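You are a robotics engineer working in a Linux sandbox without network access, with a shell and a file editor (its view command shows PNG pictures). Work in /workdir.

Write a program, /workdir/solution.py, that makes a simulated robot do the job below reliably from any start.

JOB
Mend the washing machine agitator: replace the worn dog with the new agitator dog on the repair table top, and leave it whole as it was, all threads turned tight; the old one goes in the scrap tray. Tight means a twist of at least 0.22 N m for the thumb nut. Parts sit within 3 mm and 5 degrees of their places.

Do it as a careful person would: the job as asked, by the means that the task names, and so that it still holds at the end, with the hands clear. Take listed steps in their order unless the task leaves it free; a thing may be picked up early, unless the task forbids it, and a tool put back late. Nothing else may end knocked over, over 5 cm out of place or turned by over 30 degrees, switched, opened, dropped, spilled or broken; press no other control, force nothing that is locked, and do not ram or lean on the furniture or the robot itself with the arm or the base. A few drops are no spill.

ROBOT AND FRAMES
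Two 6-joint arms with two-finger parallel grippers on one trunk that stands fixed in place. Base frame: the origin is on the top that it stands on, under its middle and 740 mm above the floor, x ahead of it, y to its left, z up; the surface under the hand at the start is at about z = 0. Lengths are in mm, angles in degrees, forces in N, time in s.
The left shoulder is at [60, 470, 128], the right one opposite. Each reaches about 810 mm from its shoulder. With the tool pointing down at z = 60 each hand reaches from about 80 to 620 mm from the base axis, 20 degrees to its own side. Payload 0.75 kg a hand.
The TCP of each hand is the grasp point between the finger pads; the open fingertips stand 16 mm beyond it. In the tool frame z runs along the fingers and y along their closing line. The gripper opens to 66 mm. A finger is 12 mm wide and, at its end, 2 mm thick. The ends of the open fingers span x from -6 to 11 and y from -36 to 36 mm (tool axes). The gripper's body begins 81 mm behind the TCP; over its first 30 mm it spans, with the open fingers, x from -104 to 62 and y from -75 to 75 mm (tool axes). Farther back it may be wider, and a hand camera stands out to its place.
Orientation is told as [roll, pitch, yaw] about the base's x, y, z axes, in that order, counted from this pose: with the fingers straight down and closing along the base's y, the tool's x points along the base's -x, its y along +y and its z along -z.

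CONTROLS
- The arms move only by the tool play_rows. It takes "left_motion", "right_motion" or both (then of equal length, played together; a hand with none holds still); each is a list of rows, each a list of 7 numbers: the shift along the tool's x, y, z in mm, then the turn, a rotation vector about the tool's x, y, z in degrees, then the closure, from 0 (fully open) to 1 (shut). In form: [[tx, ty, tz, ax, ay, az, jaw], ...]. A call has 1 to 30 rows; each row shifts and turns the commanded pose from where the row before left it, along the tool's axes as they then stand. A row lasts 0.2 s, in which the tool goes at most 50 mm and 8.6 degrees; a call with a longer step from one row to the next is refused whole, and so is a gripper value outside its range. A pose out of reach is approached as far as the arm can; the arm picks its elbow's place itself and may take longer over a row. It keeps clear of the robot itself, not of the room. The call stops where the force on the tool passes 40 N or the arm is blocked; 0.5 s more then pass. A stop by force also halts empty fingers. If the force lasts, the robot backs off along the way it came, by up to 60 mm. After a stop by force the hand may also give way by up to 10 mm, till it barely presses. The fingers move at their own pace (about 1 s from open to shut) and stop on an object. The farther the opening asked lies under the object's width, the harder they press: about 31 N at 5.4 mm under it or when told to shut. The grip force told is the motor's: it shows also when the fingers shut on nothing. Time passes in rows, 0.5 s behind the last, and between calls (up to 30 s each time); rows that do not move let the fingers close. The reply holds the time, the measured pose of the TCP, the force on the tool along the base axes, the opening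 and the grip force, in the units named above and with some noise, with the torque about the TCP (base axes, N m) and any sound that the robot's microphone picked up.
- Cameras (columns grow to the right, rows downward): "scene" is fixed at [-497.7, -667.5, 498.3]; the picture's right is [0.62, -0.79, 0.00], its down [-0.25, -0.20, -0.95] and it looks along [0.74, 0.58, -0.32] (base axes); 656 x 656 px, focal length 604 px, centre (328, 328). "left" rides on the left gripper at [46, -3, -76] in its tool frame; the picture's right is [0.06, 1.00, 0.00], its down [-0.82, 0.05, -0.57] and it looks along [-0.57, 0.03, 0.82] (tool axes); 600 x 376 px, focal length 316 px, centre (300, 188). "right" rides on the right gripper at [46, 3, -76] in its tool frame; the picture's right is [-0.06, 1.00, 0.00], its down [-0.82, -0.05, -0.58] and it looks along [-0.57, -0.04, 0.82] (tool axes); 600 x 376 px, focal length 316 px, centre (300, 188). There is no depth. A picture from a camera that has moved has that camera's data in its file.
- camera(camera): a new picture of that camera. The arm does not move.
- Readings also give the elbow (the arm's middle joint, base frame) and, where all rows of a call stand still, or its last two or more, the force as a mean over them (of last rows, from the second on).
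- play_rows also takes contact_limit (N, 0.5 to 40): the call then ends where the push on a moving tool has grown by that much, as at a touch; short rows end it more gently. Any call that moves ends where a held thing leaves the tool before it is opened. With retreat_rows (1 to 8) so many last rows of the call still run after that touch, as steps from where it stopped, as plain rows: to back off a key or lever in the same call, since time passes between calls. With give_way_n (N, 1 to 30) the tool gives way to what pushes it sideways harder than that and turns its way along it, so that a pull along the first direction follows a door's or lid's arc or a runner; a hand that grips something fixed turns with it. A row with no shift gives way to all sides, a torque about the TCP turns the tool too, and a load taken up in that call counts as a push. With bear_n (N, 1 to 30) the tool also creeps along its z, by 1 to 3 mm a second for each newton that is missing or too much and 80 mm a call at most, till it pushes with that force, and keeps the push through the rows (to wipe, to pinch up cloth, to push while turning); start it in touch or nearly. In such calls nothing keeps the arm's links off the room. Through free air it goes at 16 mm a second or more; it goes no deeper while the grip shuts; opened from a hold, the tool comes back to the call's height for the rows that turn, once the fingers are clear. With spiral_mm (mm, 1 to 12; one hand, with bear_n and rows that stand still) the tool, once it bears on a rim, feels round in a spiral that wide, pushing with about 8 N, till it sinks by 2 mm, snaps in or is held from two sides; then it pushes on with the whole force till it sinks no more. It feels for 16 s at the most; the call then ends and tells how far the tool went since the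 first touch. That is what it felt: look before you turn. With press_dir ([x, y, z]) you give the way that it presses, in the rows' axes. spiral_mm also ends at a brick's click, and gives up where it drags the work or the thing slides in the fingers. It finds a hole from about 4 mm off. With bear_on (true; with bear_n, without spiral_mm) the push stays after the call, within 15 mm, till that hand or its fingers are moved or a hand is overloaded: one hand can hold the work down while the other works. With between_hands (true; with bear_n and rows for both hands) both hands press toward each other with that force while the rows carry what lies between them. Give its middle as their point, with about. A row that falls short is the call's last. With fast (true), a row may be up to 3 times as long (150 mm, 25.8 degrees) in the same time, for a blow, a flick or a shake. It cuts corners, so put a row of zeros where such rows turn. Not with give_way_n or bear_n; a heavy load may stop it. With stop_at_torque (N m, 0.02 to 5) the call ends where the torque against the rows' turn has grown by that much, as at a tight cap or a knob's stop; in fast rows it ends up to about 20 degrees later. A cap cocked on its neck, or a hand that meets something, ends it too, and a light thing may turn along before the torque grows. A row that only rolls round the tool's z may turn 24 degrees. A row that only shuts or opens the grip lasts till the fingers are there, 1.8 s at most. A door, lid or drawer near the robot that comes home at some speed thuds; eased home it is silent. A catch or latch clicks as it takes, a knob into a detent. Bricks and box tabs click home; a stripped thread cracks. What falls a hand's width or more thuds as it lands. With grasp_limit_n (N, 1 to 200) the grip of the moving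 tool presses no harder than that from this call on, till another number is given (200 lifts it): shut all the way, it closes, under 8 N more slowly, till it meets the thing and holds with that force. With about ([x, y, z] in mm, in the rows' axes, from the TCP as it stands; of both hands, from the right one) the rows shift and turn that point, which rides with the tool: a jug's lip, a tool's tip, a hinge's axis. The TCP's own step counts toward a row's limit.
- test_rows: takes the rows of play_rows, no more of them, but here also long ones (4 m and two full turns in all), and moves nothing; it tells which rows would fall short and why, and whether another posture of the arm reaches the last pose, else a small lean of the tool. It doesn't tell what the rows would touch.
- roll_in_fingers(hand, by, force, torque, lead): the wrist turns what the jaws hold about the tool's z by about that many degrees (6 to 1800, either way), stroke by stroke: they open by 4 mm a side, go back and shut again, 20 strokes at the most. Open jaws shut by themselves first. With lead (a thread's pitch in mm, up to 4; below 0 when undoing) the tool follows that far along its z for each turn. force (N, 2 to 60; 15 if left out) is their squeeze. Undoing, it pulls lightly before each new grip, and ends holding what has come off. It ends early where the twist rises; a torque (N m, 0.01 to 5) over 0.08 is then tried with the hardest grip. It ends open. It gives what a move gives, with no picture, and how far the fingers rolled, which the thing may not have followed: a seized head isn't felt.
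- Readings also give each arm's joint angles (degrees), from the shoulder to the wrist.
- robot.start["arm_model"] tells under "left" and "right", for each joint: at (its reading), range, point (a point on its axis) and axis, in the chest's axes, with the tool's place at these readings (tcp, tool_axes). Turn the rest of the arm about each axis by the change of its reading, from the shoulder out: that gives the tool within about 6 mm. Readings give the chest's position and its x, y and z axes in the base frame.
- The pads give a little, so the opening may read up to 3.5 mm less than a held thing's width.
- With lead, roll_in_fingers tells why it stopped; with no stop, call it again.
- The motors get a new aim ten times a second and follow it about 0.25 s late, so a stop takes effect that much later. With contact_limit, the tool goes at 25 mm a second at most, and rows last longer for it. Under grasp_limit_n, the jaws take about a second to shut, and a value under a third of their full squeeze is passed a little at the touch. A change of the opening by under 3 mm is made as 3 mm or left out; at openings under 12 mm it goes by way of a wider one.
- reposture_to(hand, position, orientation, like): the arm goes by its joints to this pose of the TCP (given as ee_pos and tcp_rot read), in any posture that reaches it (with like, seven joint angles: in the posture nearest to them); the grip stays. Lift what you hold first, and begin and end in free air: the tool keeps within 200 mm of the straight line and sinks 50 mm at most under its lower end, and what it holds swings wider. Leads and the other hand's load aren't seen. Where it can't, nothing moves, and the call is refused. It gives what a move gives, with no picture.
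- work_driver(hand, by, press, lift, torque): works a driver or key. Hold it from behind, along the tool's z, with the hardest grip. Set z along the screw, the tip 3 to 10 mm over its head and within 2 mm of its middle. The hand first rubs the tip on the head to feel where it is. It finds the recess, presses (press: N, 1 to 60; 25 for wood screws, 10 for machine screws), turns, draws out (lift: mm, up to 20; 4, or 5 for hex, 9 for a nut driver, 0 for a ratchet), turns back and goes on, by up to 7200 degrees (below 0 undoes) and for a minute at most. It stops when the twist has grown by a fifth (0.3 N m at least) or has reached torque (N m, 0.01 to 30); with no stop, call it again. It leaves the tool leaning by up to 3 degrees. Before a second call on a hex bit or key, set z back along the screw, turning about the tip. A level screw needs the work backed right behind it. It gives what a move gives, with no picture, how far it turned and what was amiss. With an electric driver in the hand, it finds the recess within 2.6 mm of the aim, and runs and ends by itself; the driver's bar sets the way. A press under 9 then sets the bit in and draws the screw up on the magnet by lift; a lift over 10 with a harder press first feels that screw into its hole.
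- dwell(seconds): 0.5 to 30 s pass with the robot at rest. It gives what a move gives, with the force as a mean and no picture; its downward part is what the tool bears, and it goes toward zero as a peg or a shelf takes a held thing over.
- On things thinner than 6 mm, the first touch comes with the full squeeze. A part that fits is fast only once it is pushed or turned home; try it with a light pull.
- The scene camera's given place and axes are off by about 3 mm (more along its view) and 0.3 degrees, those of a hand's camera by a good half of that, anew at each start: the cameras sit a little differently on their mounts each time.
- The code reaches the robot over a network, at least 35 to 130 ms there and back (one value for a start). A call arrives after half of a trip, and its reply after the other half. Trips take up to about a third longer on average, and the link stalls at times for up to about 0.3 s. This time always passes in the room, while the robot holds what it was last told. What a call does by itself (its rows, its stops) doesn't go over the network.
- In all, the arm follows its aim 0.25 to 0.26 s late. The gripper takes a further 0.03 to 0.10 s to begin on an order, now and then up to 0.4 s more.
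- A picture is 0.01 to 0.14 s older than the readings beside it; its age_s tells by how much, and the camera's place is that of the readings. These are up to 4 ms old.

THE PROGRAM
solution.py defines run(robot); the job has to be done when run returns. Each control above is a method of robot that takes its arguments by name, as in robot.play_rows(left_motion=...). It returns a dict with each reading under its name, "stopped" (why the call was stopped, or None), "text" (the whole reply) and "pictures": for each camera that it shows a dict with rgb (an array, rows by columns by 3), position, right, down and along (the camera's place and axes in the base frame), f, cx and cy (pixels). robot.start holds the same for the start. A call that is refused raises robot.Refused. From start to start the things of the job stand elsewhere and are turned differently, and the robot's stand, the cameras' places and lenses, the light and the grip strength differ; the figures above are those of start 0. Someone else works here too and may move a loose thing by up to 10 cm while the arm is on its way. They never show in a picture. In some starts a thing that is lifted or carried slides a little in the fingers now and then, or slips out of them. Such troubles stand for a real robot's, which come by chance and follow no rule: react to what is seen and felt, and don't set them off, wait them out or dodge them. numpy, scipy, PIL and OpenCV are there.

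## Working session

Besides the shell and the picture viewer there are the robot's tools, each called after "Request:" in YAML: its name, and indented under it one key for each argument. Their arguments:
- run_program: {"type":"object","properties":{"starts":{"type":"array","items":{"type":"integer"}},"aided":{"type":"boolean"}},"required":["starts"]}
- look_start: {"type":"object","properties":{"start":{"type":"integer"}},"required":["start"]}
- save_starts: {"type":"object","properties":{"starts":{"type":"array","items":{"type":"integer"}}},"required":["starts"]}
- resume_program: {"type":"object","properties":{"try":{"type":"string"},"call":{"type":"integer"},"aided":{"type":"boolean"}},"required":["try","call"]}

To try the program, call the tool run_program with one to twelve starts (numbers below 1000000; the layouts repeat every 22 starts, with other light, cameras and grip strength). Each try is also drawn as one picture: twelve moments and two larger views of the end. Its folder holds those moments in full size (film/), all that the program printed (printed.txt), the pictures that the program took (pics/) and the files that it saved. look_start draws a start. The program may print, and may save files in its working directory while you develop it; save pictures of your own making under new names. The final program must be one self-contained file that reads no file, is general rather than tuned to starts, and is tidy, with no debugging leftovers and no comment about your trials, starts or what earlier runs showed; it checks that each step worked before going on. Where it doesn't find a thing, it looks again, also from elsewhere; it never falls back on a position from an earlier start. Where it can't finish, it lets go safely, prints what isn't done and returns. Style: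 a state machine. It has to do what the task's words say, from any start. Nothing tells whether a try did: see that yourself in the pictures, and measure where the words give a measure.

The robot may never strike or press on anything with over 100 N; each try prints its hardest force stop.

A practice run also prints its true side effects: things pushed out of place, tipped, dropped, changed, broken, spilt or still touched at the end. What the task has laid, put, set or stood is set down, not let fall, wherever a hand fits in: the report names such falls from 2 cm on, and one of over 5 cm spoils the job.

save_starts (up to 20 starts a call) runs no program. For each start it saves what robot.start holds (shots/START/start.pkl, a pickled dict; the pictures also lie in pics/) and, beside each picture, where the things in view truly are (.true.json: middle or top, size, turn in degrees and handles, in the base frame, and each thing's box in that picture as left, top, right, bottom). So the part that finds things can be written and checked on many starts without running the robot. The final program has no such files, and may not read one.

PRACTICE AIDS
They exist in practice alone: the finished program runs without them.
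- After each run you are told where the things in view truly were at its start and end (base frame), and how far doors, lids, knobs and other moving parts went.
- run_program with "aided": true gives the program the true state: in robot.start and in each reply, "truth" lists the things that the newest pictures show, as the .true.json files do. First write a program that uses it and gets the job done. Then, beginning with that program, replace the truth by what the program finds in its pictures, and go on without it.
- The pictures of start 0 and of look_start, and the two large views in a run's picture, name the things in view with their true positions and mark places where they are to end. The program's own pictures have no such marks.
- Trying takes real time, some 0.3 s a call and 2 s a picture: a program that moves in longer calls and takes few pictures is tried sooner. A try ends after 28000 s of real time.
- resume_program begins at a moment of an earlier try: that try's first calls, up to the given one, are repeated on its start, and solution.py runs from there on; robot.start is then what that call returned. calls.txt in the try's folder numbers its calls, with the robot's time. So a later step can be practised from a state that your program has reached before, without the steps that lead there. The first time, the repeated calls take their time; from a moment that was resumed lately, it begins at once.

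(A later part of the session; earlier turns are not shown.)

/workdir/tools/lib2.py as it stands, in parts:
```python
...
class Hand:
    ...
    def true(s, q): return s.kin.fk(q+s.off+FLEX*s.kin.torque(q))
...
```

```bash
cd /workdir && cat src/c_shapes.py src/d_vision.py
```

```text
# ---------------------------------------------------------------- shapes of the parts

WOOD, PALE, SLATE, BLUE, RED, YELLOW, BROWN, STEEL = range(8)


class Shape:
    """What a camera sees of a thing: points on its edges (with their directions), points on its skin (with their
    colours), and the rings (inner and outer radius, bottom, top) and boxes that hide what lies behind them."""

    def __init__(self, edges=(), skin=(), rings=(), boxes=()):
        self.edges, self.skin = np.reshape(edges, (-1, 6)), np.reshape(skin, (-1, 4))
        self.rings, self.boxes = np.reshape(rings, (-1, 4)), list(boxes)

    def __add__(self, other):
        return Shape(np.r_[self.edges, other.edges], np.r_[self.skin, other.skin], np.r_[self.rings, other.rings],
                     self.boxes + other.boxes)

    def at(self, pose):
        """The shape moved within its assembly; rings stay on the axis."""
        edges = np.c_[carry(pose, self.edges[:, :3]), self.edges[:, 3:] @ pose[:3, :3].T]
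        return Shape(edges, np.c_[carry(pose, self.skin[:, :3]), self.skin[:, 3]],
                     self.rings + np.array([0, 0, 1, 1]) * pose[2, 3],
                     [(inward @ inv(pose), low, high) for inward, low, high in self.boxes])

    def hides(self, points, eye, skin=0.5):
        ray = eye - points + 1e-6
        hidden = np.zeros(len(points), bool)
        nearest = -(points[:, :2] * ray[:, :2]).sum(1) / (ray[:, :2] ** 2).sum(1)

        def radius(t):
            return norm(points[:, :2] + t[:, None] * ray[:, :2], axis=1)

        for inner, outer, bottom, top in self.rings:
            enter, leave = np.sort(np.clip(([[bottom + skin], [top - skin]] - points[:, 2]) / ray[:, 2], 0, 1), 0)
            hidden |= ((leave > enter) & (radius(np.clip(nearest, enter, leave)) < outer - skin)
                       & (np.maximum(radius(enter), radius(leave)) > inner + skin))
        for inward, low, high in self.boxes:
            ends = (np.array([low + skin, high - skin])[:, None] - carry(inward, points)) / (ray @ inward[:3, :3].T)
            hidden |= ends.max(0).min(1).clip(None, 1) > ends.min(0).max(1).clip(0)
        return hidden

    def outline(self, eye):
        """The edges, with the lines along which the eye grazes the round sides."""
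        edges, bearing = [self.edges], np.arctan2(eye[1], eye[0])
        for _, radius, bottom, top in self.rings:
            if top - bottom > 10 and norm(eye[:2]) > 1.2 * radius:
                for angle in bearing + np.array([-1, 1]) * np.arccos(radius / norm(eye[:2])):
                    x, y = radius * np.cos(angle), radius * np.sin(angle)
                    edges.append(lines((x, y, bottom), (x, y, top), step=3).edges)
        return np.vstack(edges)


def circle(radius, z, step=2.5):
    angle = np.linspace(0, 2 * np.pi, int(np.clip(2 * np.pi * radius / step, 16, 160)), endpoint=False)
    cos, sin = np.cos(angle), np.sin(angle)
    return np.c_[radius * cos, radius * sin, z + 0 * cos, -sin, cos, 0 * cos]


def lines(*corners, step=1.5):
    edges = []
    for start, end in zip(np.array(corners[:-1], float), np.array(corners[1:], float)):
        length = norm(end - start)
        count = int(np.clip(round(length / step), 1, 20))
        edges += [[*(start + (end - start) * (i + 0.5) / count), *(end - start) / length] for i in range(count)]
    return Shape(edges)


def painted(tone, points):
    return Shape(skin=np.c_[points[:, :3], np.full(len(points), tone)])


def lathe(tone, rings, circles):
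    """A round part: its solid rings, and the circles (radius, height) that show as edges."""
    skin = []
    for inner, outer, bottom, top in rings:
        rim = min(2., (outer - inner) / 2)
        skin += [circle(radius, top, 12) for radius in (inner + rim, outer - rim)]
        skin += [circle(outer, z, 12) for z in np.arange(bottom + 3, top - 2, 12)]
    return Shape(np.vstack([circle(*c) for c in circles]), rings=rings) + painted(tone, np.vstack(skin))


def block(x, y, bottom, top):
    """A solid box between the bounds on x and y."""
    return Shape(boxes=[(np.eye(4), np.array([x[0], y[0], bottom]), np.array([x[1], y[1], top]))])


def frame(x, y, z):
    """The edges of a level rectangle."""
    return lines(*[(x[i], y[j], z) for i, j in ((0, 0), (1, 0), (1, 1), (0, 1), (0, 0))])


def dog(tone, tooth):
    """Its three teeth point along x."""
    teeth = [corner for y in (-9, -3, 3) for corner in ((5.7, y), (5.7 + tooth, y + 5))]
    skin = lattice(np.linspace(-6.9, 5.6, 5), np.linspace(-8.9, 8.9, 6), np.linspace(1, 21.9, 6))
    return sum([lines(*[(x, y, 22) for x, y in [(-7, -9), *teeth, (5.7, 9), (-7, 9), (-7, -9)]]),
                lines((5.7, -9, 0), (-7, -9, 0), (-7, 9, 0), (5.7, 9, 0)),
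                *[lines((x, y, 9), (x, y, 22), step=2.5) for x, y in teeth[1:]],
                *[lines((-7, y, 0), (-7, y, 22), step=2.5) for y in (-9, 9)]],
               block((-7, 5.7), (-9, 9), 0, 22) + painted(tone, skin))


def fourfold(shape):
    return sum((shape.at(turn(2, angle)) for angle in (90, 180, 270)), shape)


CUP = lathe(BLUE, [(38, 42, 0, 51.5), (0, 38, 20, 41.4), (0, 15.2, 41.4, 70), (0, 12, 70, 73)],
            [(42, 51.4), (38, 51.8), (15.2, 69.9), (12.1, 73), (15.2, 41.4), (42, 0)])
NUT = lathe(RED, [(4.2, 16.5, 0, 18)], [(16.4, 17.6), (4.2, 18), (16.5, 1)])
RETAINER = lathe(SLATE, [(4.4, 45, 0, 5.2), (32.9, 37.1, 5.2, 12), (4.4, 20.1, 5.2, 20)],
                 [(45, 5.2), (32.9, 12.7), (37.1, 11.2), (20.1, 20), (4.35, 20)])
SLEEVE = lathe(PALE, [(15.8, 24, 81, 96), (15.8, 45, 70, 80.5), (41, 45, 0, 70)],
               [(24, 96), (15.8, 96), (43, 81.6), (45, 79.3), (45, 0)])
NEW_DOG, WORN_DOG = dog(YELLOW, 4.3), dog(BROWN, 1.3)
RIB = sum((lines((50, y, 48), (86, y, 38), (108, y, 17), step=3) for y in (-2.6, 2.6)),
          block((45, 86), (-2.6, 2.6), 0, 38))
RIBS = fourfold(RIB.at(turn(2, 45)))
BASE = lathe(PALE, [(0, 110, 0, 6), (0, 47, 6, 55), (40, 48, 55, 60), (0, 40.4, 60, 107)],
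             [(110, 6), (110, 0), (48, 60), (48, 55)])
STUD = Shape(rings=[(0, 5.5, 112, 156), (0, 4, 156, 189), (0, 3, 189, 210)])
DISC = lathe(SLATE, [(0, 38.4, 107, 112)], [(38.4, 112)])
POCKET = (lines((8, -9.9, 5.7), (-8, -9.9, 5.7), (-8, 9.9, 5.7), (8, 9.9, 5.7))
          + lines((8, -12.6, 5.7), (-10.7, -12.6, 5.7), (-10.7, 12.6, 5.7), (8, 12.6, 5.7))
          + frame((8, 10.4), (-10, 10), 4))
POCKETS = upright(0, 0, 112, np.arange(4) * 90) @ shift(27.35)
# ---------------------------------------------------------------- finding shapes in pictures

Fit = collections.namedtuple('Fit', 'pose edges colour information')
NO_FIT = Fit(None, 0., -1., None)


def ramp(value, zero, one):
    return np.clip((value - zero) / (one - zero), 0, 1)


# How well a pixel suits each tone, from its warmth, redness and lightness beyond those of the table top.
TONES = {
    WOOD: lambda warm, red, light: ramp(warm, -0.26, -0.02) * ramp(warm, 0.45, 0.3) * ramp(red, 0.22, 0.14),
    PALE: lambda warm, red, light: ramp(warm, -0.02, -0.26) * ramp(warm, -0.65, -0.45) * ramp(light, -1.1, -0.7),
    SLATE: lambda warm, red, light: ramp(warm, -0.25, -0.4) * ramp(warm, -1.2, -0.9) * ramp(light, 0.1, -0.15),
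    BLUE: lambda warm, red, light: ramp(warm, -0.45, -0.7),
    RED: lambda warm, red, light: ramp(red, 0.4, 0.6),
    YELLOW: lambda warm, red, light: ramp(warm - 2 * red, 0.45, 0.7),
    BROWN: lambda warm, red, light: ramp(red, 0.03, 0.12) * ramp(red, 0.6, 0.45) * ramp(light, -0.1, -0.35),
    STEEL: lambda warm, red, light: ramp(warm, -0.02, -0.26) * ramp(warm, -0.7, -0.5) + ramp(red, 0.15, 0.3)}


class View:
    """A picture from a hand's camera. Its pose follows the arm's calibration."""

    def __init__(self, arm, picture):
        self.arm, self.rgb = arm, picture['rgb']
        self.focal, self.centre = picture['f'], np.array([picture['cx'], picture['cy']]) - 0.5
        self.joints = posture(inv(arm.shoulder) @ camera_pose(picture) @ inv(arm.mount))
        self.place()
        covered = np.pad(np.zeros(np.subtract(self.rgb.shape[:2], 2), np.uint8), 1, constant_values=1)
        for side in (1, -1):
            corners = self.pixels((FINGER + [0, arm.gap / 2, 0]) * [1, side, 1], self.tool)
            cv2.fillConvexPoly(covered, cv2.convexHull(corners.astype(np.int32)), 1)
        self.clear = 1 - cv2.dilate(covered, np.ones((7, 7))).astype(np.float32)
        red, green, blue = np.moveaxis(np.log(cv2.GaussianBlur(self.rgb.astype(np.float32), (0, 0), 1) + 6), -1, 0)
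        self.hues = np.stack([red - blue, red - green, green], -1)
        level = cv2.GaussianBlur(np.sqrt(self.rgb.astype(np.float32) + 4) * 16, (0, 0), 0.7)
        level = 0.55 * level + 0.45 * level.mean(2, keepdims=True)
        across, down = (cv2.Scharr(level, -1, *order) / 32 for order in ((1, 0), (0, 1)))
        self.slopes = np.stack([(across * across).mean(2), (across * down).mean(2), (down * down).mean(2)], -1)

    def place(self):
        self.tool = self.arm.tool(self.joints)
        self.pose = self.tool @ self.arm.eye

    def pixels(self, points, pose=np.eye(4)):
        seen = carry(inv(self.pose) @ pose, points)
        return seen[..., :2] / np.maximum(seen[..., 2:], 1) * self.focal + self.centre

    @staticmethod
    def sample(image, pixels, method=cv2.INTER_LINEAR):
        pixels = np.clip(pixels, -9, 2000).astype(np.float32)
        return cv2.remap(image, pixels[..., 0], pixels[..., 1], method)

    def eye(self, pose):
        return (inv(pose) @ self.pose)[:3, 3]

    def grain(self, shape, pose):
        """The length of a pixel at the shape."""
        return norm(self.eye(pose) - shape.skin[:, :3].mean(0)) / self.focal

    @functools.lru_cache(8)
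    def tone(self, tone):
        """From -1 to 1, how well each pixel suits the tone; 0 where it is covered, or dark and dull."""
        warm, red, light = np.moveaxis(self.hues - self.arm.wood, -1, 0)
        known = self.clear * np.maximum(ramp(light, -1.45, -1.05), ramp(abs(warm + 0.3), 0.35, 0.55))
        return (2 * np.minimum(TONES[tone](warm, red, light), 1) - 1) * known

    @functools.lru_cache(4)
    def blurred(self, blur):
        return cv2.GaussianBlur(self.slopes, (0, 0), blur) if blur else self.slopes

    def contrast(self, pixels, normals, blur=0.):
        """How steeply the picture changes along the normals, from 0 to 1."""
        method = cv2.INTER_LINEAR if blur else cv2.INTER_CUBIC
        xx, xy, yy = np.moveaxis(self.sample(self.blurred(blur), pixels, method), -1, 0)
        x, y = normals[..., 0], normals[..., 1]
        slope = np.sqrt(np.maximum(xx * x * x + 2 * xy * x * y + yy * y * y, 0))
        return slope / (slope + 4 * (1 + blur) ** 0.5)

    def open_to(self, points, pose, blockers):
        """Which of the points no other shape hides."""
        seen = np.ones(len(points), bool)
        for shape, place in blockers:
            seen &= ~shape.hides(carry(inv(place) @ pose, points), self.eye(place), -0.5)
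        return seen

    def edges(self, shape, pose, blockers=(), covered_too=False):
        """The points of the edges in view, and the edges' normals in the picture."""
        eye = self.eye(pose)
        edges = shape.outline(eye)
        pixels = self.pixels(edges[:, :3], pose)
        along = self.pixels(edges[:, :3] + edges[:, 3:], pose) - pixels
        seen = self.open_to(edges[:, :3], pose, blockers) & ~shape.hides(edges[:, :3], eye)
        seen &= covered_too | (self.sample(self.clear, pixels[None])[0] > 0.9)
        normals = along[:, ::-1] * [1, -1] / (norm(along, axis=1, keepdims=True) + 1e-9)
        return edges[seen, :3], normals[seen]

    def colour(self, shape, poses, like=None, blockers=()):
        """For each pose, from -1 to 1, how well the skin's colours agree; what cannot be seen counts 0.
        Only that skin counts which faces the camera at the pose like."""
        skin, total = shape.skin, np.zeros(len(poses))
        if like is not None:
            skin = skin[~shape.hides(skin[:, :3], self.eye(like)) & self.open_to(skin[:, :3], like, blockers)]
        tones, counts = np.unique(skin[:, 3], return_counts=True)
        for tone, share in zip(tones, counts ** 0.5 / sum(counts ** 0.5)):
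            points = spread(skin[skin[:, 3] == tone, :3], 1 + int(120 * share))
            for first in range(0, len(poses), 4000):
                part = slice(first, first + 4000)
                total[part] += share * self.sample(self.tone(tone), self.pixels(points, poses[part])).mean(1)
        return total

    def scores(self, shape, poses, like, blur, blockers=()):
        """For each pose, how well edges and colours agree with the picture."""
        points, normals = (spread(rows, 240) for rows in self.edges(shape, like, blockers, covered_too=True))
        score = 0.15 * self.colour(shape, poses, like, blockers)
        for first in range(0, len(poses) if len(points) else 0, 4000):
            part = slice(first, first + 4000)
            pixels = self.pixels(points, poses[part])
            clear = self.sample(self.clear, pixels)
            score[part] += ((self.contrast(pixels, normals, blur) - 0.2) * clear).sum(1) / np.sqrt(
                len(points) * np.maximum(clear.sum(1), 1))
        return score

    def search(self, shape, pose, steps, blur, blockers=(), yaws=(0,)):
        """The best of the poses that the turns about its own axis and the steps lead to."""
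        starts = pose @ turn(2, yaws)
        scores = np.array([self.scores(shape, nudge(start, steps), start, blur, blockers) for start in starts])
        start, step = np.unravel_index(scores.argmax(), scores.shape)
        return nudge(starts[start], steps[step])

    def measure(self, pixels, normals, window):
        """How far along each normal the nearest clear edge lies, and its merit (0 where there is none)."""
        walk = span(window + 1, 0.5)
        profile = self.contrast(pixels[:, None] + normals[:, None] * walk[:, None], normals[:, None])
        before, here, after, walk = profile[:, :-2], profile[:, 1:-1], profile[:, 2:], walk[1:-1]
        merit = here * ((here >= before) & (here > after) & (here > 0.22)) * np.exp(-(walk / window) ** 2 / 2)
        peak = np.arange(len(pixels)), merit.argmax(1)
        bend = np.minimum(before - 2 * here + after, -1e-6)[peak]
        return walk[peak[1]] + np.clip((before - after)[peak] / bend / 4, -0.5, 0.5), merit[peak]

    def refine(self, shape, pose, expected, slack, blockers=(), windows=(3, 2.5, 2, 1.5, 1.5)):
        """Draws the edges onto the picture's. slack is how far, in each of six ways, the pose may lie from the
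        expected one. The fit tells the share of the edges found and the picture's information on the pose."""
        prior = np.diag(np.asarray(slack, float) ** -2)
        for window in windows:
            points, normals = self.edges(shape, pose, blockers)
            if len(points) < 25:
                return NO_FIT
            pixels = self.pixels(points, pose)
            miss, merit = self.measure(pixels, normals, window)
            rates = ((self.pixels(points, nudge(pose, np.eye(6) * 0.01)) - pixels) * normals).sum(2).T / 0.01
            step = np.zeros(6)
            for _ in range(4):
                trust = merit / (1 + ((miss - rates @ step) / (window / 3)) ** 2) * 400 / max(len(points), 100)
                information = rates.T @ (rates * trust[:, None])
                step = np.linalg.solve(information + prior, rates.T @ (trust * miss) - prior @ offset(pose, expected))
            pose = nudge(pose, step)
        found = np.mean((merit > 0) & (abs(miss - rates @ step) < 0.9))
        return Fit(pose, found, self.colour(shape, pose[None], pose, blockers)[0], information)
```

```bash
cd /workdir && cat src/e_arm.py src/f_calibration.py; cat tools/mk.sh tools/dev.py tools/s1.py tmp/sv.py tmp/cal.py
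```

```text
# ---------------------------------------------------------------- one arm

SAG = np.array([0, -0.145, -0.12, -0.85, -0.1, 0])  # degrees for each N m that the motors give way
FLEX = np.array([0, 0, 0, -0.3, -0.28, -3.0])  # degrees for each N m that the links bend beyond the readings
FRICTION, FRICTION_BY_LOAD = np.array([0.3, 0.02, 0.4, 0.12, 0.07, 0.29]), np.array([0, 0.088, 0, 0, 0, 0])
LOWEST, HIGHEST = np.array([-60, -60, 22, -100, 15, -172]), np.array([75, 68, 165, 100, 123, 172])
FINGER = np.array([(6.5, 0, 17), (-5, 0, 17), (6.5, 2.5, 17), (-17, 0, -55), (25, 25, -56), (-17, 60, -55),
                   (22, 60, -58)])
WIDEST = 66.


def camera_pose(picture):
    pose = shift(*picture['position'])
    axes = np.transpose([picture[axis] for axis in ('right', 'down', 'along')])
    pose[:3, :3] = Rotation.from_matrix(axes).as_matrix()
    return pose


class Arm:
    """Moves the true tool, as far as the calibration knows it, in spite of soft joints and friction."""

    def __init__(self, robot, side):
        self.robot, self.side, self.sign = robot, side, 1 if side == 'left' else -1
        self.shoulder = shift(60, 470 * self.sign, 128)
        self.errors = np.zeros(12)  # of the six joints' zeros, and of the camera's seat
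        self.load = self.hold = None  # the thing in the fingers, and its pose in the tool's frame
        self.closure = 0.
        self.wood = None  # the hues of the table top in this hand's camera
        self.note(robot.start)
        self.resume()
        self.mount = inv(self.shoulder @ links(self.joints)[2]) @ camera_pose(robot.start['pictures'][side])

    def note(self, reply):
        roll, pitch, yaw = reply[self.side + '_tcp_rot']
        reading = upright(*reply[self.side + '_ee_pos'], yaw) @ turn(1, pitch) @ turn(0, roll) @ DOWN
        self.joints = posture(inv(self.shoulder) @ reading)
        self.gap, self.lift = reply[self.side + '_finger_gap'], reply[self.side + '_force'][2]
        self.torque = reply[self.side + '_torque'][2]

    def resume(self):
        """Takes the command up again from where the arm stands."""
        self.command = links(self.joints + SAG * weight(self.joints))[2]
        self.trim, self.bias = np.zeros(6), np.zeros(6)

    def tool(self, joints):
        return self.shoulder @ links(joints + self.errors[:6] + FLEX * weight(joints))[2]

    @property
    def pose(self):
        return self.tool(self.joints)

    @property
    def eye(self):
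        return twist(self.errors[6:]) @ self.mount

    def solve(self, pose):
        joints = posture(inv(self.shoulder) @ pose) - self.errors[:6]
        return joints - FLEX * weight(joints)

    def leeway(self, joints):
        """How far the joints are from their nearest limit; below 0 where the arm cannot go."""
        inward = joints * [-self.sign, 1, 1, 1, 1, 1]
        return np.nan_to_num(np.minimum(inward - LOWEST, HIGHEST - inward).min(-1), nan=-99)

    def send(self, commands, **options):
        """Plays the commanded poses; tells whether a stop that was asked for ended them."""
        rows = [[*step.round(4).tolist(), self.closure]
                for step in untwist(inv(np.array([self.command, *commands[:-1]])) @ commands)]
        self.command, stop = commands[-1], None
        for first in range(0, len(rows), 30):
            reply = self.robot.play_rows(**{self.side + '_motion': rows[first:first + 30]}, **options)
            self.note(reply)
            stop = reply['stopped'] or ('out of reach' if 'out of reach' in reply['text'] else None)
            if stop:
                self.resume()
                break
        if self.load and self.gap < self.load.width - 6:
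            raise Lost(f'the {self.load.name} is not in the fingers')
        if stop and not options:
            raise Blocked(f'the {self.side} arm was stopped: {stop}')
        return bool(stop)

    def follow(self, path, touching=False):
        """Runs through the postures, leading each joint by its friction. In free air it learns from the miss."""
        last, way, ways = self.joints, np.zeros(6), []
        for joints in path:
            moved = abs(joints - last) > 0.03
            way, last = np.where(moved, np.sign(joints - last), way), np.where(moved, joints, last)
            ways.append(way)
        torques, sweep = weight(path), abs(path[-1] - self.joints)
        self.trim = self.bias + (self.trim - self.bias) * np.exp(-sweep / 1.5)
        rest = path + SAG * torques + self.trim
        commands = rest + np.array(ways) * (FRICTION + FRICTION_BY_LOAD * abs(torques))
        if touching:
            self.send(links(commands)[2])
            return
        self.send(links(np.vstack([commands, commands[-1], commands[-1], rest[-1]]))[2])
        self.trim = self.trim - np.clip(self.joints - path[-1], -2, 2) * np.where(way != 0, 0.8, 0.5)
        self.bias = self.bias + (self.trim - self.bias) * 0.3 * (sweep > 1)

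    def line(self, start, goal, step=25.):
        move, spin = goal[:3, 3] - start[:3, 3], untwist(inv(start) @ goal) * [0, 0, 0, 1, 1, 1]
        count = int(max(norm(move) / step, norm(spin) / 6)) + 1
        share = np.arange(1, count + 1)[:, None] / count
        return self.solve(shift(*(move * share).T) @ start @ twist(spin * share))

    def arc(self, start, goal):
        """The postures of a move by the joints."""
        ends = self.solve(np.array([start, goal]))
        if np.isnan(ends).any():
            return ends
        fine = np.linspace(*ends, 30)
        tools = self.tool(fine)
        steps = untwist(inv(tools[:-1]) @ tools[1:])
        count = int(29 * max(norm(steps[:, :3], axis=1).max() / 35, norm(steps[:, 3:], axis=1).max() / 7)) + 1
        return np.linspace(*ends, count + 1)[1:]

    def go(self, goal, step=25., touching=False):
        path = self.line(self.pose, goal, step)
        if self.leeway(path).min() < min(-1., self.leeway(self.joints) - 0.5):
            raise Blocked(f'the {self.side} arm cannot reach far enough')
        self.follow(path, touching)

    def rise(self, height, step=25.):
        self.go(shift(z=height) @ self.pose, step)

    def settle(self, goal, within=0.8, tries=5):
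        """Creeps onto the goal, with as few joints as will do."""
        scale = np.array([within, within, 1, 0.6, 0.6, 0.7])
        for _ in range(tries):
            miss = offset(self.pose, goal) / scale
            if max(norm(miss[:2]), *abs(miss)) < 1:
                return
            rates = np.array([offset(tool, goal) / scale - miss for tool in self.tool(self.joints + np.eye(6) / 10)]).T
            for used in ([3, 4], [3, 4, 5], [1, 3, 4], [2, 3, 4], [0, 3, 4, 5], [1, 2, 3, 4], range(6)):
                change = np.zeros(6)
                change[used] = -np.linalg.lstsq(rates[:, used], miss, rcond=None)[0]
                if abs(miss + rates @ change).max() < 0.8:
                    break
            self.follow((self.joints + change / 10)[None])

    def spin(self, angle, advance=0., step=20., **options):
        """Turns the tool about its own axis, clockwise from above, and moves it on like a screw."""
        share = np.linspace(0, 1, int(abs(angle) / step) + 2)[1:]
        return self.send(self.command @ shift(z=advance * share) @ turn(2, angle * share), **options)

    def grip(self, gap):
        self.closure = float(np.clip(1 - gap / WIDEST, 0, 1))
        if gap:
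            self.load = None
        self.send(self.command[None])

    def look(self):
        return View(self, self.robot.camera(camera=self.side)['pictures'][self.side])
# ---------------------------------------------------------------- calibration

Sighting = collections.namedtuple('Sighting', 'arm joints seen stand weight')
LIKELY_ERRORS = np.array([1, 1, 1, 3, 1.5, 2.5, 1.5, 1.5, 3, 0.2, 0.2, 0.2])


class Calibration:
    """Learns the errors of joints and cameras from pictures of a round shape that stands upright on the table."""

    def __init__(self, arms, shape):
        self.arms, self.shape = arms, shape
        self.stands, self.sightings = [], []

    def add(self, view):
        """Takes in a picture of the shape at its latest stand; tells whether it showed the shape well."""
        view.place()
        stand, slack = self.stands[-1], (80, 80, 40, 5, 5, 1)
        if len(view.edges(self.shape, stand)[0]) < 400:
            return False
        far = stand
        for across, up, tilts, blur in ((span(80, 10), span(25, 25), span(6, 6), 5),
                                        (span(14, 7), span(24, 12), span(6, 3), 3),
                                        (span(6, 3), span(10, 5), span(3, 1.5), 1.5)):
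            steps = lattice(across, across, up, tilts, tilts, [0])
            steps[:, :3] += np.cross([0, 0, 150], np.radians(steps[:, 3:]))
            far = view.search(self.shape, far, steps, blur)
        near = view.search(self.shape, stand, shifts(6, 1.5, 6, 2), 1)
        fit = max((view.refine(self.shape, guess, stand, slack, windows=(5, 4, 3, 3, 2, 1.5, 1.5))
                   for guess in (far, near)), key=lambda fit: fit.edges)
        if fit.edges < 0.58 or fit.colour < 0.15:
            return False
        blur = 0.3 + 0.4 * view.grain(self.shape, stand)
        doubt = inv(fit.information[:5, :5] + np.eye(5) / 900) * 4 + np.diag([blur, blur, blur, 0.15, 0.15]) ** 2
        self.sightings.append(Sighting(view.arm, view.joints, inv(view.pose) @ fit.pose, len(self.stands) - 1,
                                       np.linalg.cholesky(inv(doubt)).T))
        self.solve()
        return True

    def misses(self, unknowns):
        stands, misses = unknowns[24:].reshape(-1, 2), []
        for arm, errors in zip(self.arms, unknowns[:24].reshape(2, 12)):
            arm.errors = errors
            misses.append(errors / LIKELY_ERRORS)
            own = [sighting[1:] for sighting in self.sightings if sighting.arm is arm]
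            if own:
                joints, seen, stand, weights = map(np.array, zip(*own))
                poses = arm.tool(joints) @ arm.eye @ seen
                miss = np.c_[poses[:, :2, 3] - stands[stand], poses[:, 2, 3], np.degrees(poses[:, 1::-1, 2]) * [-1, 1]]
                misses.append((weights @ miss[..., None]).ravel())
        return np.concatenate(misses)

    def solve(self):
        unknowns = np.concatenate([arm.errors for arm in self.arms] + [stand[:2, 3] for stand in self.stands])
        for loss in ('soft_l1', 'cauchy'):
            unknowns = least_squares(self.misses, unknowns, loss=loss, f_scale=2.5, max_nfev=25).x
        self.misses(unknowns)
        self.stands = [upright(*place) for place in unknowns[24:].reshape(-1, 2)]
#!/bin/bash
# usage: mk.sh [extra files]
cd /workdir; python3 - "$@" <<'PY'
import glob,sys
parts=[open(f).read().strip('\n') for f in sorted(glob.glob('src/[a-z]_*.py'))+sys.argv[1:]]
open('solution.py','w').write('\n\n\n'.join(parts)+'\n')
PY
python3 -m py_compile solution.py && wc -l solution.py
import glob, pickle, json, os
for _f in sorted(glob.glob('/workdir/src/[a-z]_*.py')): exec(compile(open(_f).read(), _f, 'exec'))
np.set_printoptions(precision=2, suppress=True, linewidth=170)
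def write(path, im): cv2.imwrite(path, np.ascontiguousarray(im[..., ::-1]))
def grid(ims, cols):
    ims = list(ims); h = max(i.shape[0] for i in ims); w = max(i.shape[1] for i in ims)
    ims = [np.pad(i, ((0, h-i.shape[0]), (0, w-i.shape[1]), (0, 0))) for i in ims]
    while len(ims) % cols: ims.append(ims[0]*0)
    return np.vstack([np.hstack(ims[i:i+cols]) for i in range(0, len(ims), cols)])
def dots(rgb, items, sc=3, box=None, text='', gamma=1., size=14):
    im = cv2.resize((255*(rgb/255.)**gamma).astype('uint8'), None, fx=sc, fy=sc, interpolation=cv2.INTER_CUBIC)
    for uv, col in items:
        for p in uv:
            if np.abs(p).max() < 3000: cv2.circle(im, tuple(int(v) for v in np.round(((p+0.5)*sc-0.5)*16)), size, col, -1, cv2.LINE_AA, 4)
    if box is not None:
        b = np.clip(np.array(box)*sc, 0, None).astype(int); im = im[b[1]:b[3], b[0]:b[2]]
    if rgb.shape[0] == 376: im = im[::-1, ::-1]
    im = np.ascontiguousarray(im); cv2.putText(im, text, (4, 16), 0, 0.5, (255, 0, 255), 1)
    return im
def oldlog(run):
    D = pickle.load(open(f'/workdir/runs/{run}/log.pkl', 'rb')); out = []
    if isinstance(D, list): return [dict(l, run=run) for l in D if l['cam'] != 'scene']
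    last = None
    for l in D['log']:
        if l['kind'] != 'pic': last = l['r']; continue
        r = l.get('r') if l.get('r') and l['side']+'_ee_pos' in l['r'] else last
        side = l['side']; a = r[side+'_tcp_rot']
        T = shift(*r[side+'_ee_pos'])@turn(2, a[2])@turn(1, a[1])@turn(0, a[0])@DOWN
        pic = l.get('pic') or l['r']['pictures'][side]
        if pic['rgb'].shape[0] != 376: continue
        out.append(dict(side=side, tag=l.get('tag', ''), q=posture(inv(shift(60, 470 if side == 'left' else -470, 128))@T), gap=r[side+'_finger_gap'], pic=pic, truth=l.get('truth') or l['r'].get('truth'), run=run))
    return out
import pickle
def run(robot):
    L=[dict(side='scene',pic=robot.start['pictures']['scene'],truth=robot.start.get('truth'))]
    for side in ('left','right'):
        arm=Arm(robot,side); L.append(dict(side=side,mount=arm.mount,gap=arm.gap,pic=robot.start['pictures'][side],truth=None))
        for k in range(6):
            yaw=-arm.sign*(45+(k-2.5)*60)
            G=upright(260,250*arm.sign,350,yaw)@shift(-60)@DOWN
            P=arm.arc(arm.pose,G); assert arm.leeway(P).min()>-3,(k,P[-1])
            arm.follow(P); r=robot.camera(camera=side)
            L.append(dict(side=side,mount=arm.mount,gap=arm.gap,pic=r['pictures'][side],truth=r.get('truth')))
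        arm.follow(arm.arc(arm.pose,upright(300,470*arm.sign,360)@DOWN))
    r=robot.camera(camera='scene'); L.append(dict(side='scene',pic=r['pictures']['scene'],truth=r.get('truth')))
    pickle.dump(L,open('log.pkl','wb'))
exec(open('/workdir/tools/dev.py').read())
def survey(s):
    L=pickle.load(open(glob.glob(f'/workdir/runs/02[23]_start{s}/log.pkl')[0],'rb'))
    class R: start=pickle.load(open(f'/workdir/shots/{s}/start.pkl','rb'))
    arms={k:Arm(R,k) for k in ('left','right')}; views=[]; T={}
    for l in L:
        for o in l['truth'] or []:
            if 'centre' in o: T[o['name']]=upright(*o['centre'][:2],o['foot_top_z'][0],o['yaw'])
            elif o['name']=='scrap': T['tray']=upright(*o['top'][:2],0,o['yaw'])
        if l['side']=='scene': continue
        a=arms[l['side']]; a.gap=l['gap']; a.mount=l['mount']; views.append(View(a,l['pic']))
    TABLE=lattice(np.arange(0,450,15),np.arange(-550,551,15),[0])
    for a in arms.values():
        H=np.vstack([v.sample(v.hues,v.pixels(TABLE)[None])[0][v.sample(v.clear,v.pixels(TABLE)[None])[0]>0.9] for v in views if v.arm is a])
        H=H[H[:,2]>np.median(H[:,2])-0.7]; warm=H[H[:,0]>np.percentile(H[:,0],40)]
        a.wood=np.median(warm,0).astype(np.float32); a.dbg=np.percentile(H[:,0],[5,20,40,50,70,90])
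    return arms,views,T
exec(open('/workdir/tmp/sv.py').read())
exec(open('/workdir/src/f_calibration.py').read())
AG=BASE+SLEEVE.at(shift(z=60))+RETAINER.at(shift(z=156))+CUP.at(shift(z=161))
def calibrated(s,verbose=False):
    arms,views,T=survey(s); G=upright(*T['agitator base'][:2,3]+[10,-10])
    C=Calibration(list(arms.values()),AG); C.stands.append(G); out=[]
    for v in sorted(views,key=lambda v:-len(v.edges(AG,G)[0])):
        n=len(C.sightings); C.add(v); out.append(len(C.sightings)-n)
    for v in views: v.place()
    if verbose: print(s,out,(C.stands[0]-T['agitator base'])[:2,3],*[a.errors for a in arms.values()],sep=' ')
    return arms,views,T,C
if __name__=='__main__':
    E={}
    for s in range(22):
        arms,views,T,C=calibrated(s,True); E[s]={k:a.errors for k,a in arms.items()}
    pickle.dump(E,open('tmp/errors.pkl','wb'))
```

View /workdir/start0/pics/000_scene.png

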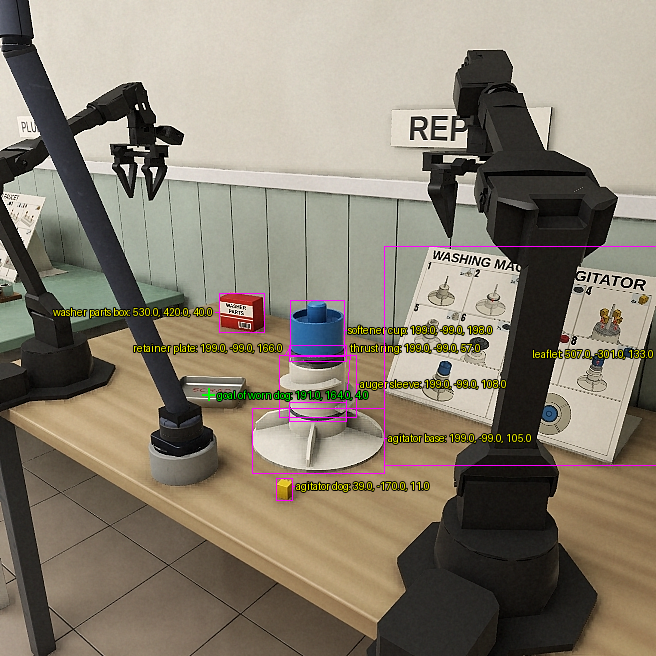

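```bash
cd /workdir && ls runs | head -60; ls tools tmp | head -120; python3 - <<'E'
import json
print(json.dumps(json.load(open('/workdir/shots/0/pics/000_scene.true.json')))[:3000])
E
```

```text
003_start0
004_start0
005_start0
006_start0
006_start16
006_start7
006_start9
007_start21
008_start0
008_start10
008_start15
008_start7
009_start0
010_start0
011_start0
012_start0
013_start0
014_start0
015_start0
015_start18
015_start9
016_start0
017_start0
018_start0
019_start0
020_start0
021_start0
022_start0
022_start1
022_start10
022_start2
022_start3
022_start4
022_start5
022_start6
022_start7
022_start8
022_start9
023_start11
023_start12
023_start13
023_start14
023_start15
023_start16
023_start17
023_start18
023_start19
023_start20
023_start21
tmp:
a.png
b.png
cal.pkl
cal.py
col.py
errors.pkl
fing.py
geo.py
id.pkl
id.py
id2.py
id3.py
id4.py
m.png
m0.png
m1.png
m2.png
maps.py
q.py
q2.py
sv.py
t.py
t2.py
tq.py

tools:
arm3.py
crop.py
dev.py
e1.py
e10.py
e11.py
e12.py
e13.py
e14.py
e15.py
e16.py
e2.py
e3.py
e4.py
e5.py
e6.py
e7.py
e8.py
e9.py
fit1.py
kin3.py
lib0.py
lib1.py
lib2.py
lib3.py
mk.sh
mont.py
plot.py
s0.py
s1.py
vis1.py
{"time_s": 0.0, "things": [{"name": "agitator base", "centre": [199.0, -99.0, 105.0], "size": [220.0, 220.0, 210.0], "yaw": -104.0, "tilt": 0, "foot_top_z": [0.0, 210.0], "box": [252, 408, 384, 473]}, {"name": "thrust ring", "centre": [199.0, -99.0, 57.0], "size": [96.0, 96.0, 5.0], "yaw": -104.0, "tilt": 0, "foot_top_z": [55.0, 60.0], "box": [289, 402, 346, 421]}, {"name": "agitator dog", "centre": [39.0, -170.0, 11.0], "size": [16.0, 18.0, 22.0], "yaw": 13.0, "tilt": 0, "foot_top_z": [0.0, 22.0], "box": [276, 478, 292, 500]}, {"name": "auger sleeve", "centre": [199.0, -99.0, 108.0], "size": [124.0, 124.0, 96.0], "yaw": -104.0, "tilt": 0, "foot_top_z":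 [60.0, 156.0], "box": [279, 355, 356, 417]}, {"name": "retainer plate", "centre": [199.0, -99.0, 166.0], "size": [90.0, 90.0, 20.0], "yaw": -104.0, "tilt": 0, "foot_top_z": [156.0, 176.0], "box": [289, 345, 346, 361]}, {"name": "softener cup", "centre": [199.0, -99.0, 198.0], "size": [84.0, 84.0, 73.0], "yaw": -104.0, "tilt": 0, "foot_top_z": [161.0, 234.0], "box": [290, 300, 344, 356]}, {"name": "scrap", "top": [191.0, 164.0, 4.0], "size": [124.0, 94.0], "yaw": -56.0}, {"name": "leaflet", "centre": [507.0, -301.0, 133.0], "size": [420.0, 193.0, 265.0], "yaw": -91.0, "tilt": 0, "foot_top_z": [0.0, 265.0], "box": [384, 246, 656, 465]}, {"name": "washer parts box", "centre": [530.0, 420.0, 40.0], "size": [100.0, 50.0, 80.0], "yaw": -78.0, "tilt": 0, "foot_top_z": [0.0, 80.0], "box": [219, 293, 264, 332]}]}
```

```bash
cd /workdir && wc -l tools/e1[0-6].py tools/lib3.py && cat tools/e14.py tools/e15.py tools/e16.py
```

```text
   23 tools/e10.py
   29 tools/e11.py
   24 tools/e12.py
   29 tools/e13.py
   16 tools/e14.py
    7 tools/e15.py
   17 tools/e16.py
  135 tools/lib3.py
  280 total
def spin(h, by, dz=0., step=20, **k):
    n = int(np.ceil(abs(by)/step)); r = h.send([h.command@shift(z=dz*i/n)@turn(2, by*i/n) for i in range(1, n+1)], **k); h.say(r, 'spin', round(h.q[5], 1)); return r
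def main(robot):
    h = Arm(robot, 'right', OFF); A = np.array([214.3, -102.2, 0.])
    h.grip(46); r = h.look(); show(r, ['nut', 'ret', 'base'])
    z = truth(r, 'thumb nut')['foot_top_z'][0]+20
    for i in range(9):
        spin(h, -150-h.q[5]); G = down([*A[:2], z], angles(h.T)[2]); h.go(G); h.settle(G, 0.6, 3)
        h.grip(0); h.go(shift(0, 0, -1.2)@h.T, relax=False, learn=False)
        r = spin(h, 300, 1.0, 12, stop_at_torque=0.15); st = r['stopped']
        r = h.look(); show(r, ['nut', 'ret', 'base']); z = truth(r, 'thumb nut')['foot_top_z'][0]+20
        if st: break
        h.grip(46)
    for i in range(10):
        spin(h, 1.)
    r = h.look(); show(r, ['nut', 'ret', 'base'])
def spin(h, by, dz=0., step=20, **k):
    n = int(np.ceil(abs(by)/step)); r = h.send([h.command@shift(z=dz*i/n)@turn(2, by*i/n) for i in range(1, n+1)], **k); h.say(r, 'spin', round(h.q[5], 1)); return r
def main(robot):
    h = Arm(robot, 'right', OFF)
    for i in range(14):
        spin(h, 5., step=2.5); h.dwell(0.7)
        r = h.look(); show(r, ['nut', 'ret', 'base'])
def main(robot):
    h = Arm(robot, 'right', OFF); A = np.array([199., -99, 0.])
    at = lambda z, d=(0, 0, 0), lean=30, y=0: down(A+[0, 0, z]+d, y, lean)
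    h.jaw = 1-56/66
    h.swing(at(290)); h.look('cup'); h.go(at(255), 10); h.settle(at(255), 0.8, 3); h.look('cup'); h.go(at(230), 8); h.settle(at(230), 0.8, 3); h.look('cup'); h.grip(0); r = h.look('held'); show(r, ['cup', 'base'])
    for d, step in [((30, 0, 0), 4), ((70, 0, 0), 8), ((70, -50, 0), 4), ((70, -100, 0), 8), ((0, -50, 0), 8), ((0, 0, 0), 16)]:
        h.go(at(230, d), step); r = h.look('drag'); show(r, ['cup', 'base']); h.look('drag', 'scene')
    h.grip(56); h.go(at(290), 10); r = h.look('after'); show(r, ['cup', 'base'])
    A[:2] = truth(r, 'agitator base')['centre'][:2]
    h.go(at(270, lean=0)); h.go(at(232, lean=0), 8); h.settle(at(232, lean=0), 0.8, 3); h.grip(0)
    for z in range(233, 246):
        h.go(at(z, lean=0), relax=False, learn=False); r = h.look('pull'); show(r, ['cup', 'base'])
    h.go(at(265, lean=0), 5); h.dwell(1); h.look('held'); h.go(at(250, lean=0), 5); h.settle(at(250, lean=0), 0.6, 4)
    for z in [244, 240, 238, 236, 235, 234, 233, 232, 231, 230, 229, 228, 227, 226]:
        h.go(at(z, lean=0), relax=False, learn=False); r = h.look('push'); show(r, ['cup'])
        if h.force[2] > 30: break
    h.go(at(232, lean=0)); h.grip(52); h.go(at(280, lean=0)); r = h.look('after'); show(r, ['cup', 'base'])
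```

```bash
cd /workdir && cat > tmp/lay.py <<'E'
exec(open('/workdir/tools/dev.py').read())
out={}
for s in range(22):
    L=pickle.load(open(glob.glob(f'/workdir/runs/02[23]_start{s}/log.pkl')[0],'rb')); T={}
    for l in L:
        for o in l['truth'] or []:
            if 'centre' in o: T[o['name']]=(*o['centre'][:2],o['yaw'])
            elif o['name']=='scrap': T['tray']=(*o['top'][:2],o['yaw'])
    out[s]=T
    print(s,*[f"{k[:12]}{tuple(int(x) for x in T[k])}" for k in ('agitator base','agitator dog','tray','leaflet','washer parts box') if k in T], [k for k in T if k not in ('agitator base','agitator dog','tray','leaflet','washer parts box','thrust ring','auger sleeve','retainer plate','softener cup','thumb nut')])
pickle.dump(out,open('tmp/layouts.pkl','wb'))
E
python3 tmp/lay.py
```

```text
0 agitator bas(199, -99, -104) agitator dog(39, -170, 13) tray(191, 164, -56) leaflet(507, -301, -91) washer parts(530, 420, -78) ['scrap tray']
1 agitator bas(142, 231, -90) agitator dog(52, -67, -149) tray(253, 484, -64) leaflet(411, -129, -75) ['scrap tray']
2 agitator bas(86, -255, -90) agitator dog(237, -472, 92) tray(129, 3, -93) leaflet(395, -541, -80) washer parts(480, 320, -78) ['scrap tray']
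3 agitator bas(103, 222, -113) agitator dog(271, -76, -169) tray(260, 537, -111) leaflet(420, -197, -97) ['scrap tray']
4 agitator bas(131, -230, -128) agitator dog(276, -449, 84) tray(146, 127, -123) leaflet(441, -528, -92) washer parts(530, 320, -78) ['scrap tray']
5 agitator bas(107, -213, -58) agitator dog(270, -486, -122) tray(204, 95, -87) leaflet(440, -599, -90) washer parts(530, 320, -78) ['scrap tray']
6 agitator bas(249, 17, -87) agitator dog(158, -273, 50) tray(371, 261, -129) leaflet(409, -355, -90) washer parts(530, 520, -78) ['scrap tray']
7 agitator bas(203, 244, -55) agitator dog(212, -98, 154) tray(270, 486, -80) leaflet(429, -154, -98) ['scrap tray']
8 agitator bas(166, 186, -106) agitator dog(140, 11, 71) tray(364, 425, -63) leaflet(434, 7, -87) ['scrap tray']
9 agitator bas(197, -115, -95) agitator dog(200, -362, -146) tray(212, 225, -107) leaflet(443, -407, -87) washer parts(530, 420, -78) ['scrap tray']
10 agitator bas(204, 224, -54) agitator dog(171, -53, -124) tray(279, 531, -90) leaflet(498, -25, -88) ['scrap tray']
11 agitator bas(77, 231, -143) agitator dog(217, -67, 102) tray(239, 477, -87) leaflet(472, -136, -73) ['scrap tray']
12 agitator bas(195, 7, -106) agitator dog(235, -280, 149) tray(313, 289, -83) leaflet(448, -371, -91) washer parts(530, 520, -78) ['scrap tray']
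13 agitator bas(131, -220, -118) agitator dog(240, -414, -165) tray(251, 28, -64) leaflet(412, -406, -85) washer parts(530, 320, -78) ['scrap tray']
14 agitator bas(91, 212, -125) agitator dog(161, -62, -134) tray(229, 458, -96) leaflet(362, -219, -104) washer parts(480, 670, -78) ['scrap tray']
15 agitator bas(216, -103, -117) agitator dog(240, -401, 45) tray(166, 227, -113) leaflet(390, -488, -95) washer parts(530, 420, -78) ['scrap tray']
16 agitator bas(150, 235, -68) agitator dog(176, -31, 168) tray(288, 500, -128) leaflet(392, -224, -75) ['scrap tray']
17 agitator bas(83, 201, -91) agitator dog(178, -128, 33) tray(226, 537, -78) leaflet(416, -114, -75) ['scrap tray']
18 agitator bas(211, -142, -57) agitator dog(19, -205, 105) tray(299, 141, -84) leaflet(525, -411, -87) washer parts(530, 420, -78) ['scrap tray']
19 agitator bas(194, -45, -94) agitator dog(209, -341, 10) tray(154, 279, -119) leaflet(482, -334, -102) washer parts(530, 420, -78) ['scrap tray']
20 agitator bas(152, 211, -109) agitator dog(279, -5, -3) tray(264, 472, -110) leaflet(446, 10, -80) ['scrap tray']
21 agitator bas(36, -238, -86) agitator dog(224, -323, -166) tray(230, 105, -101) leaflet(435, -354, -88) washer parts(480, 370, -78) ['scrap tray']
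```

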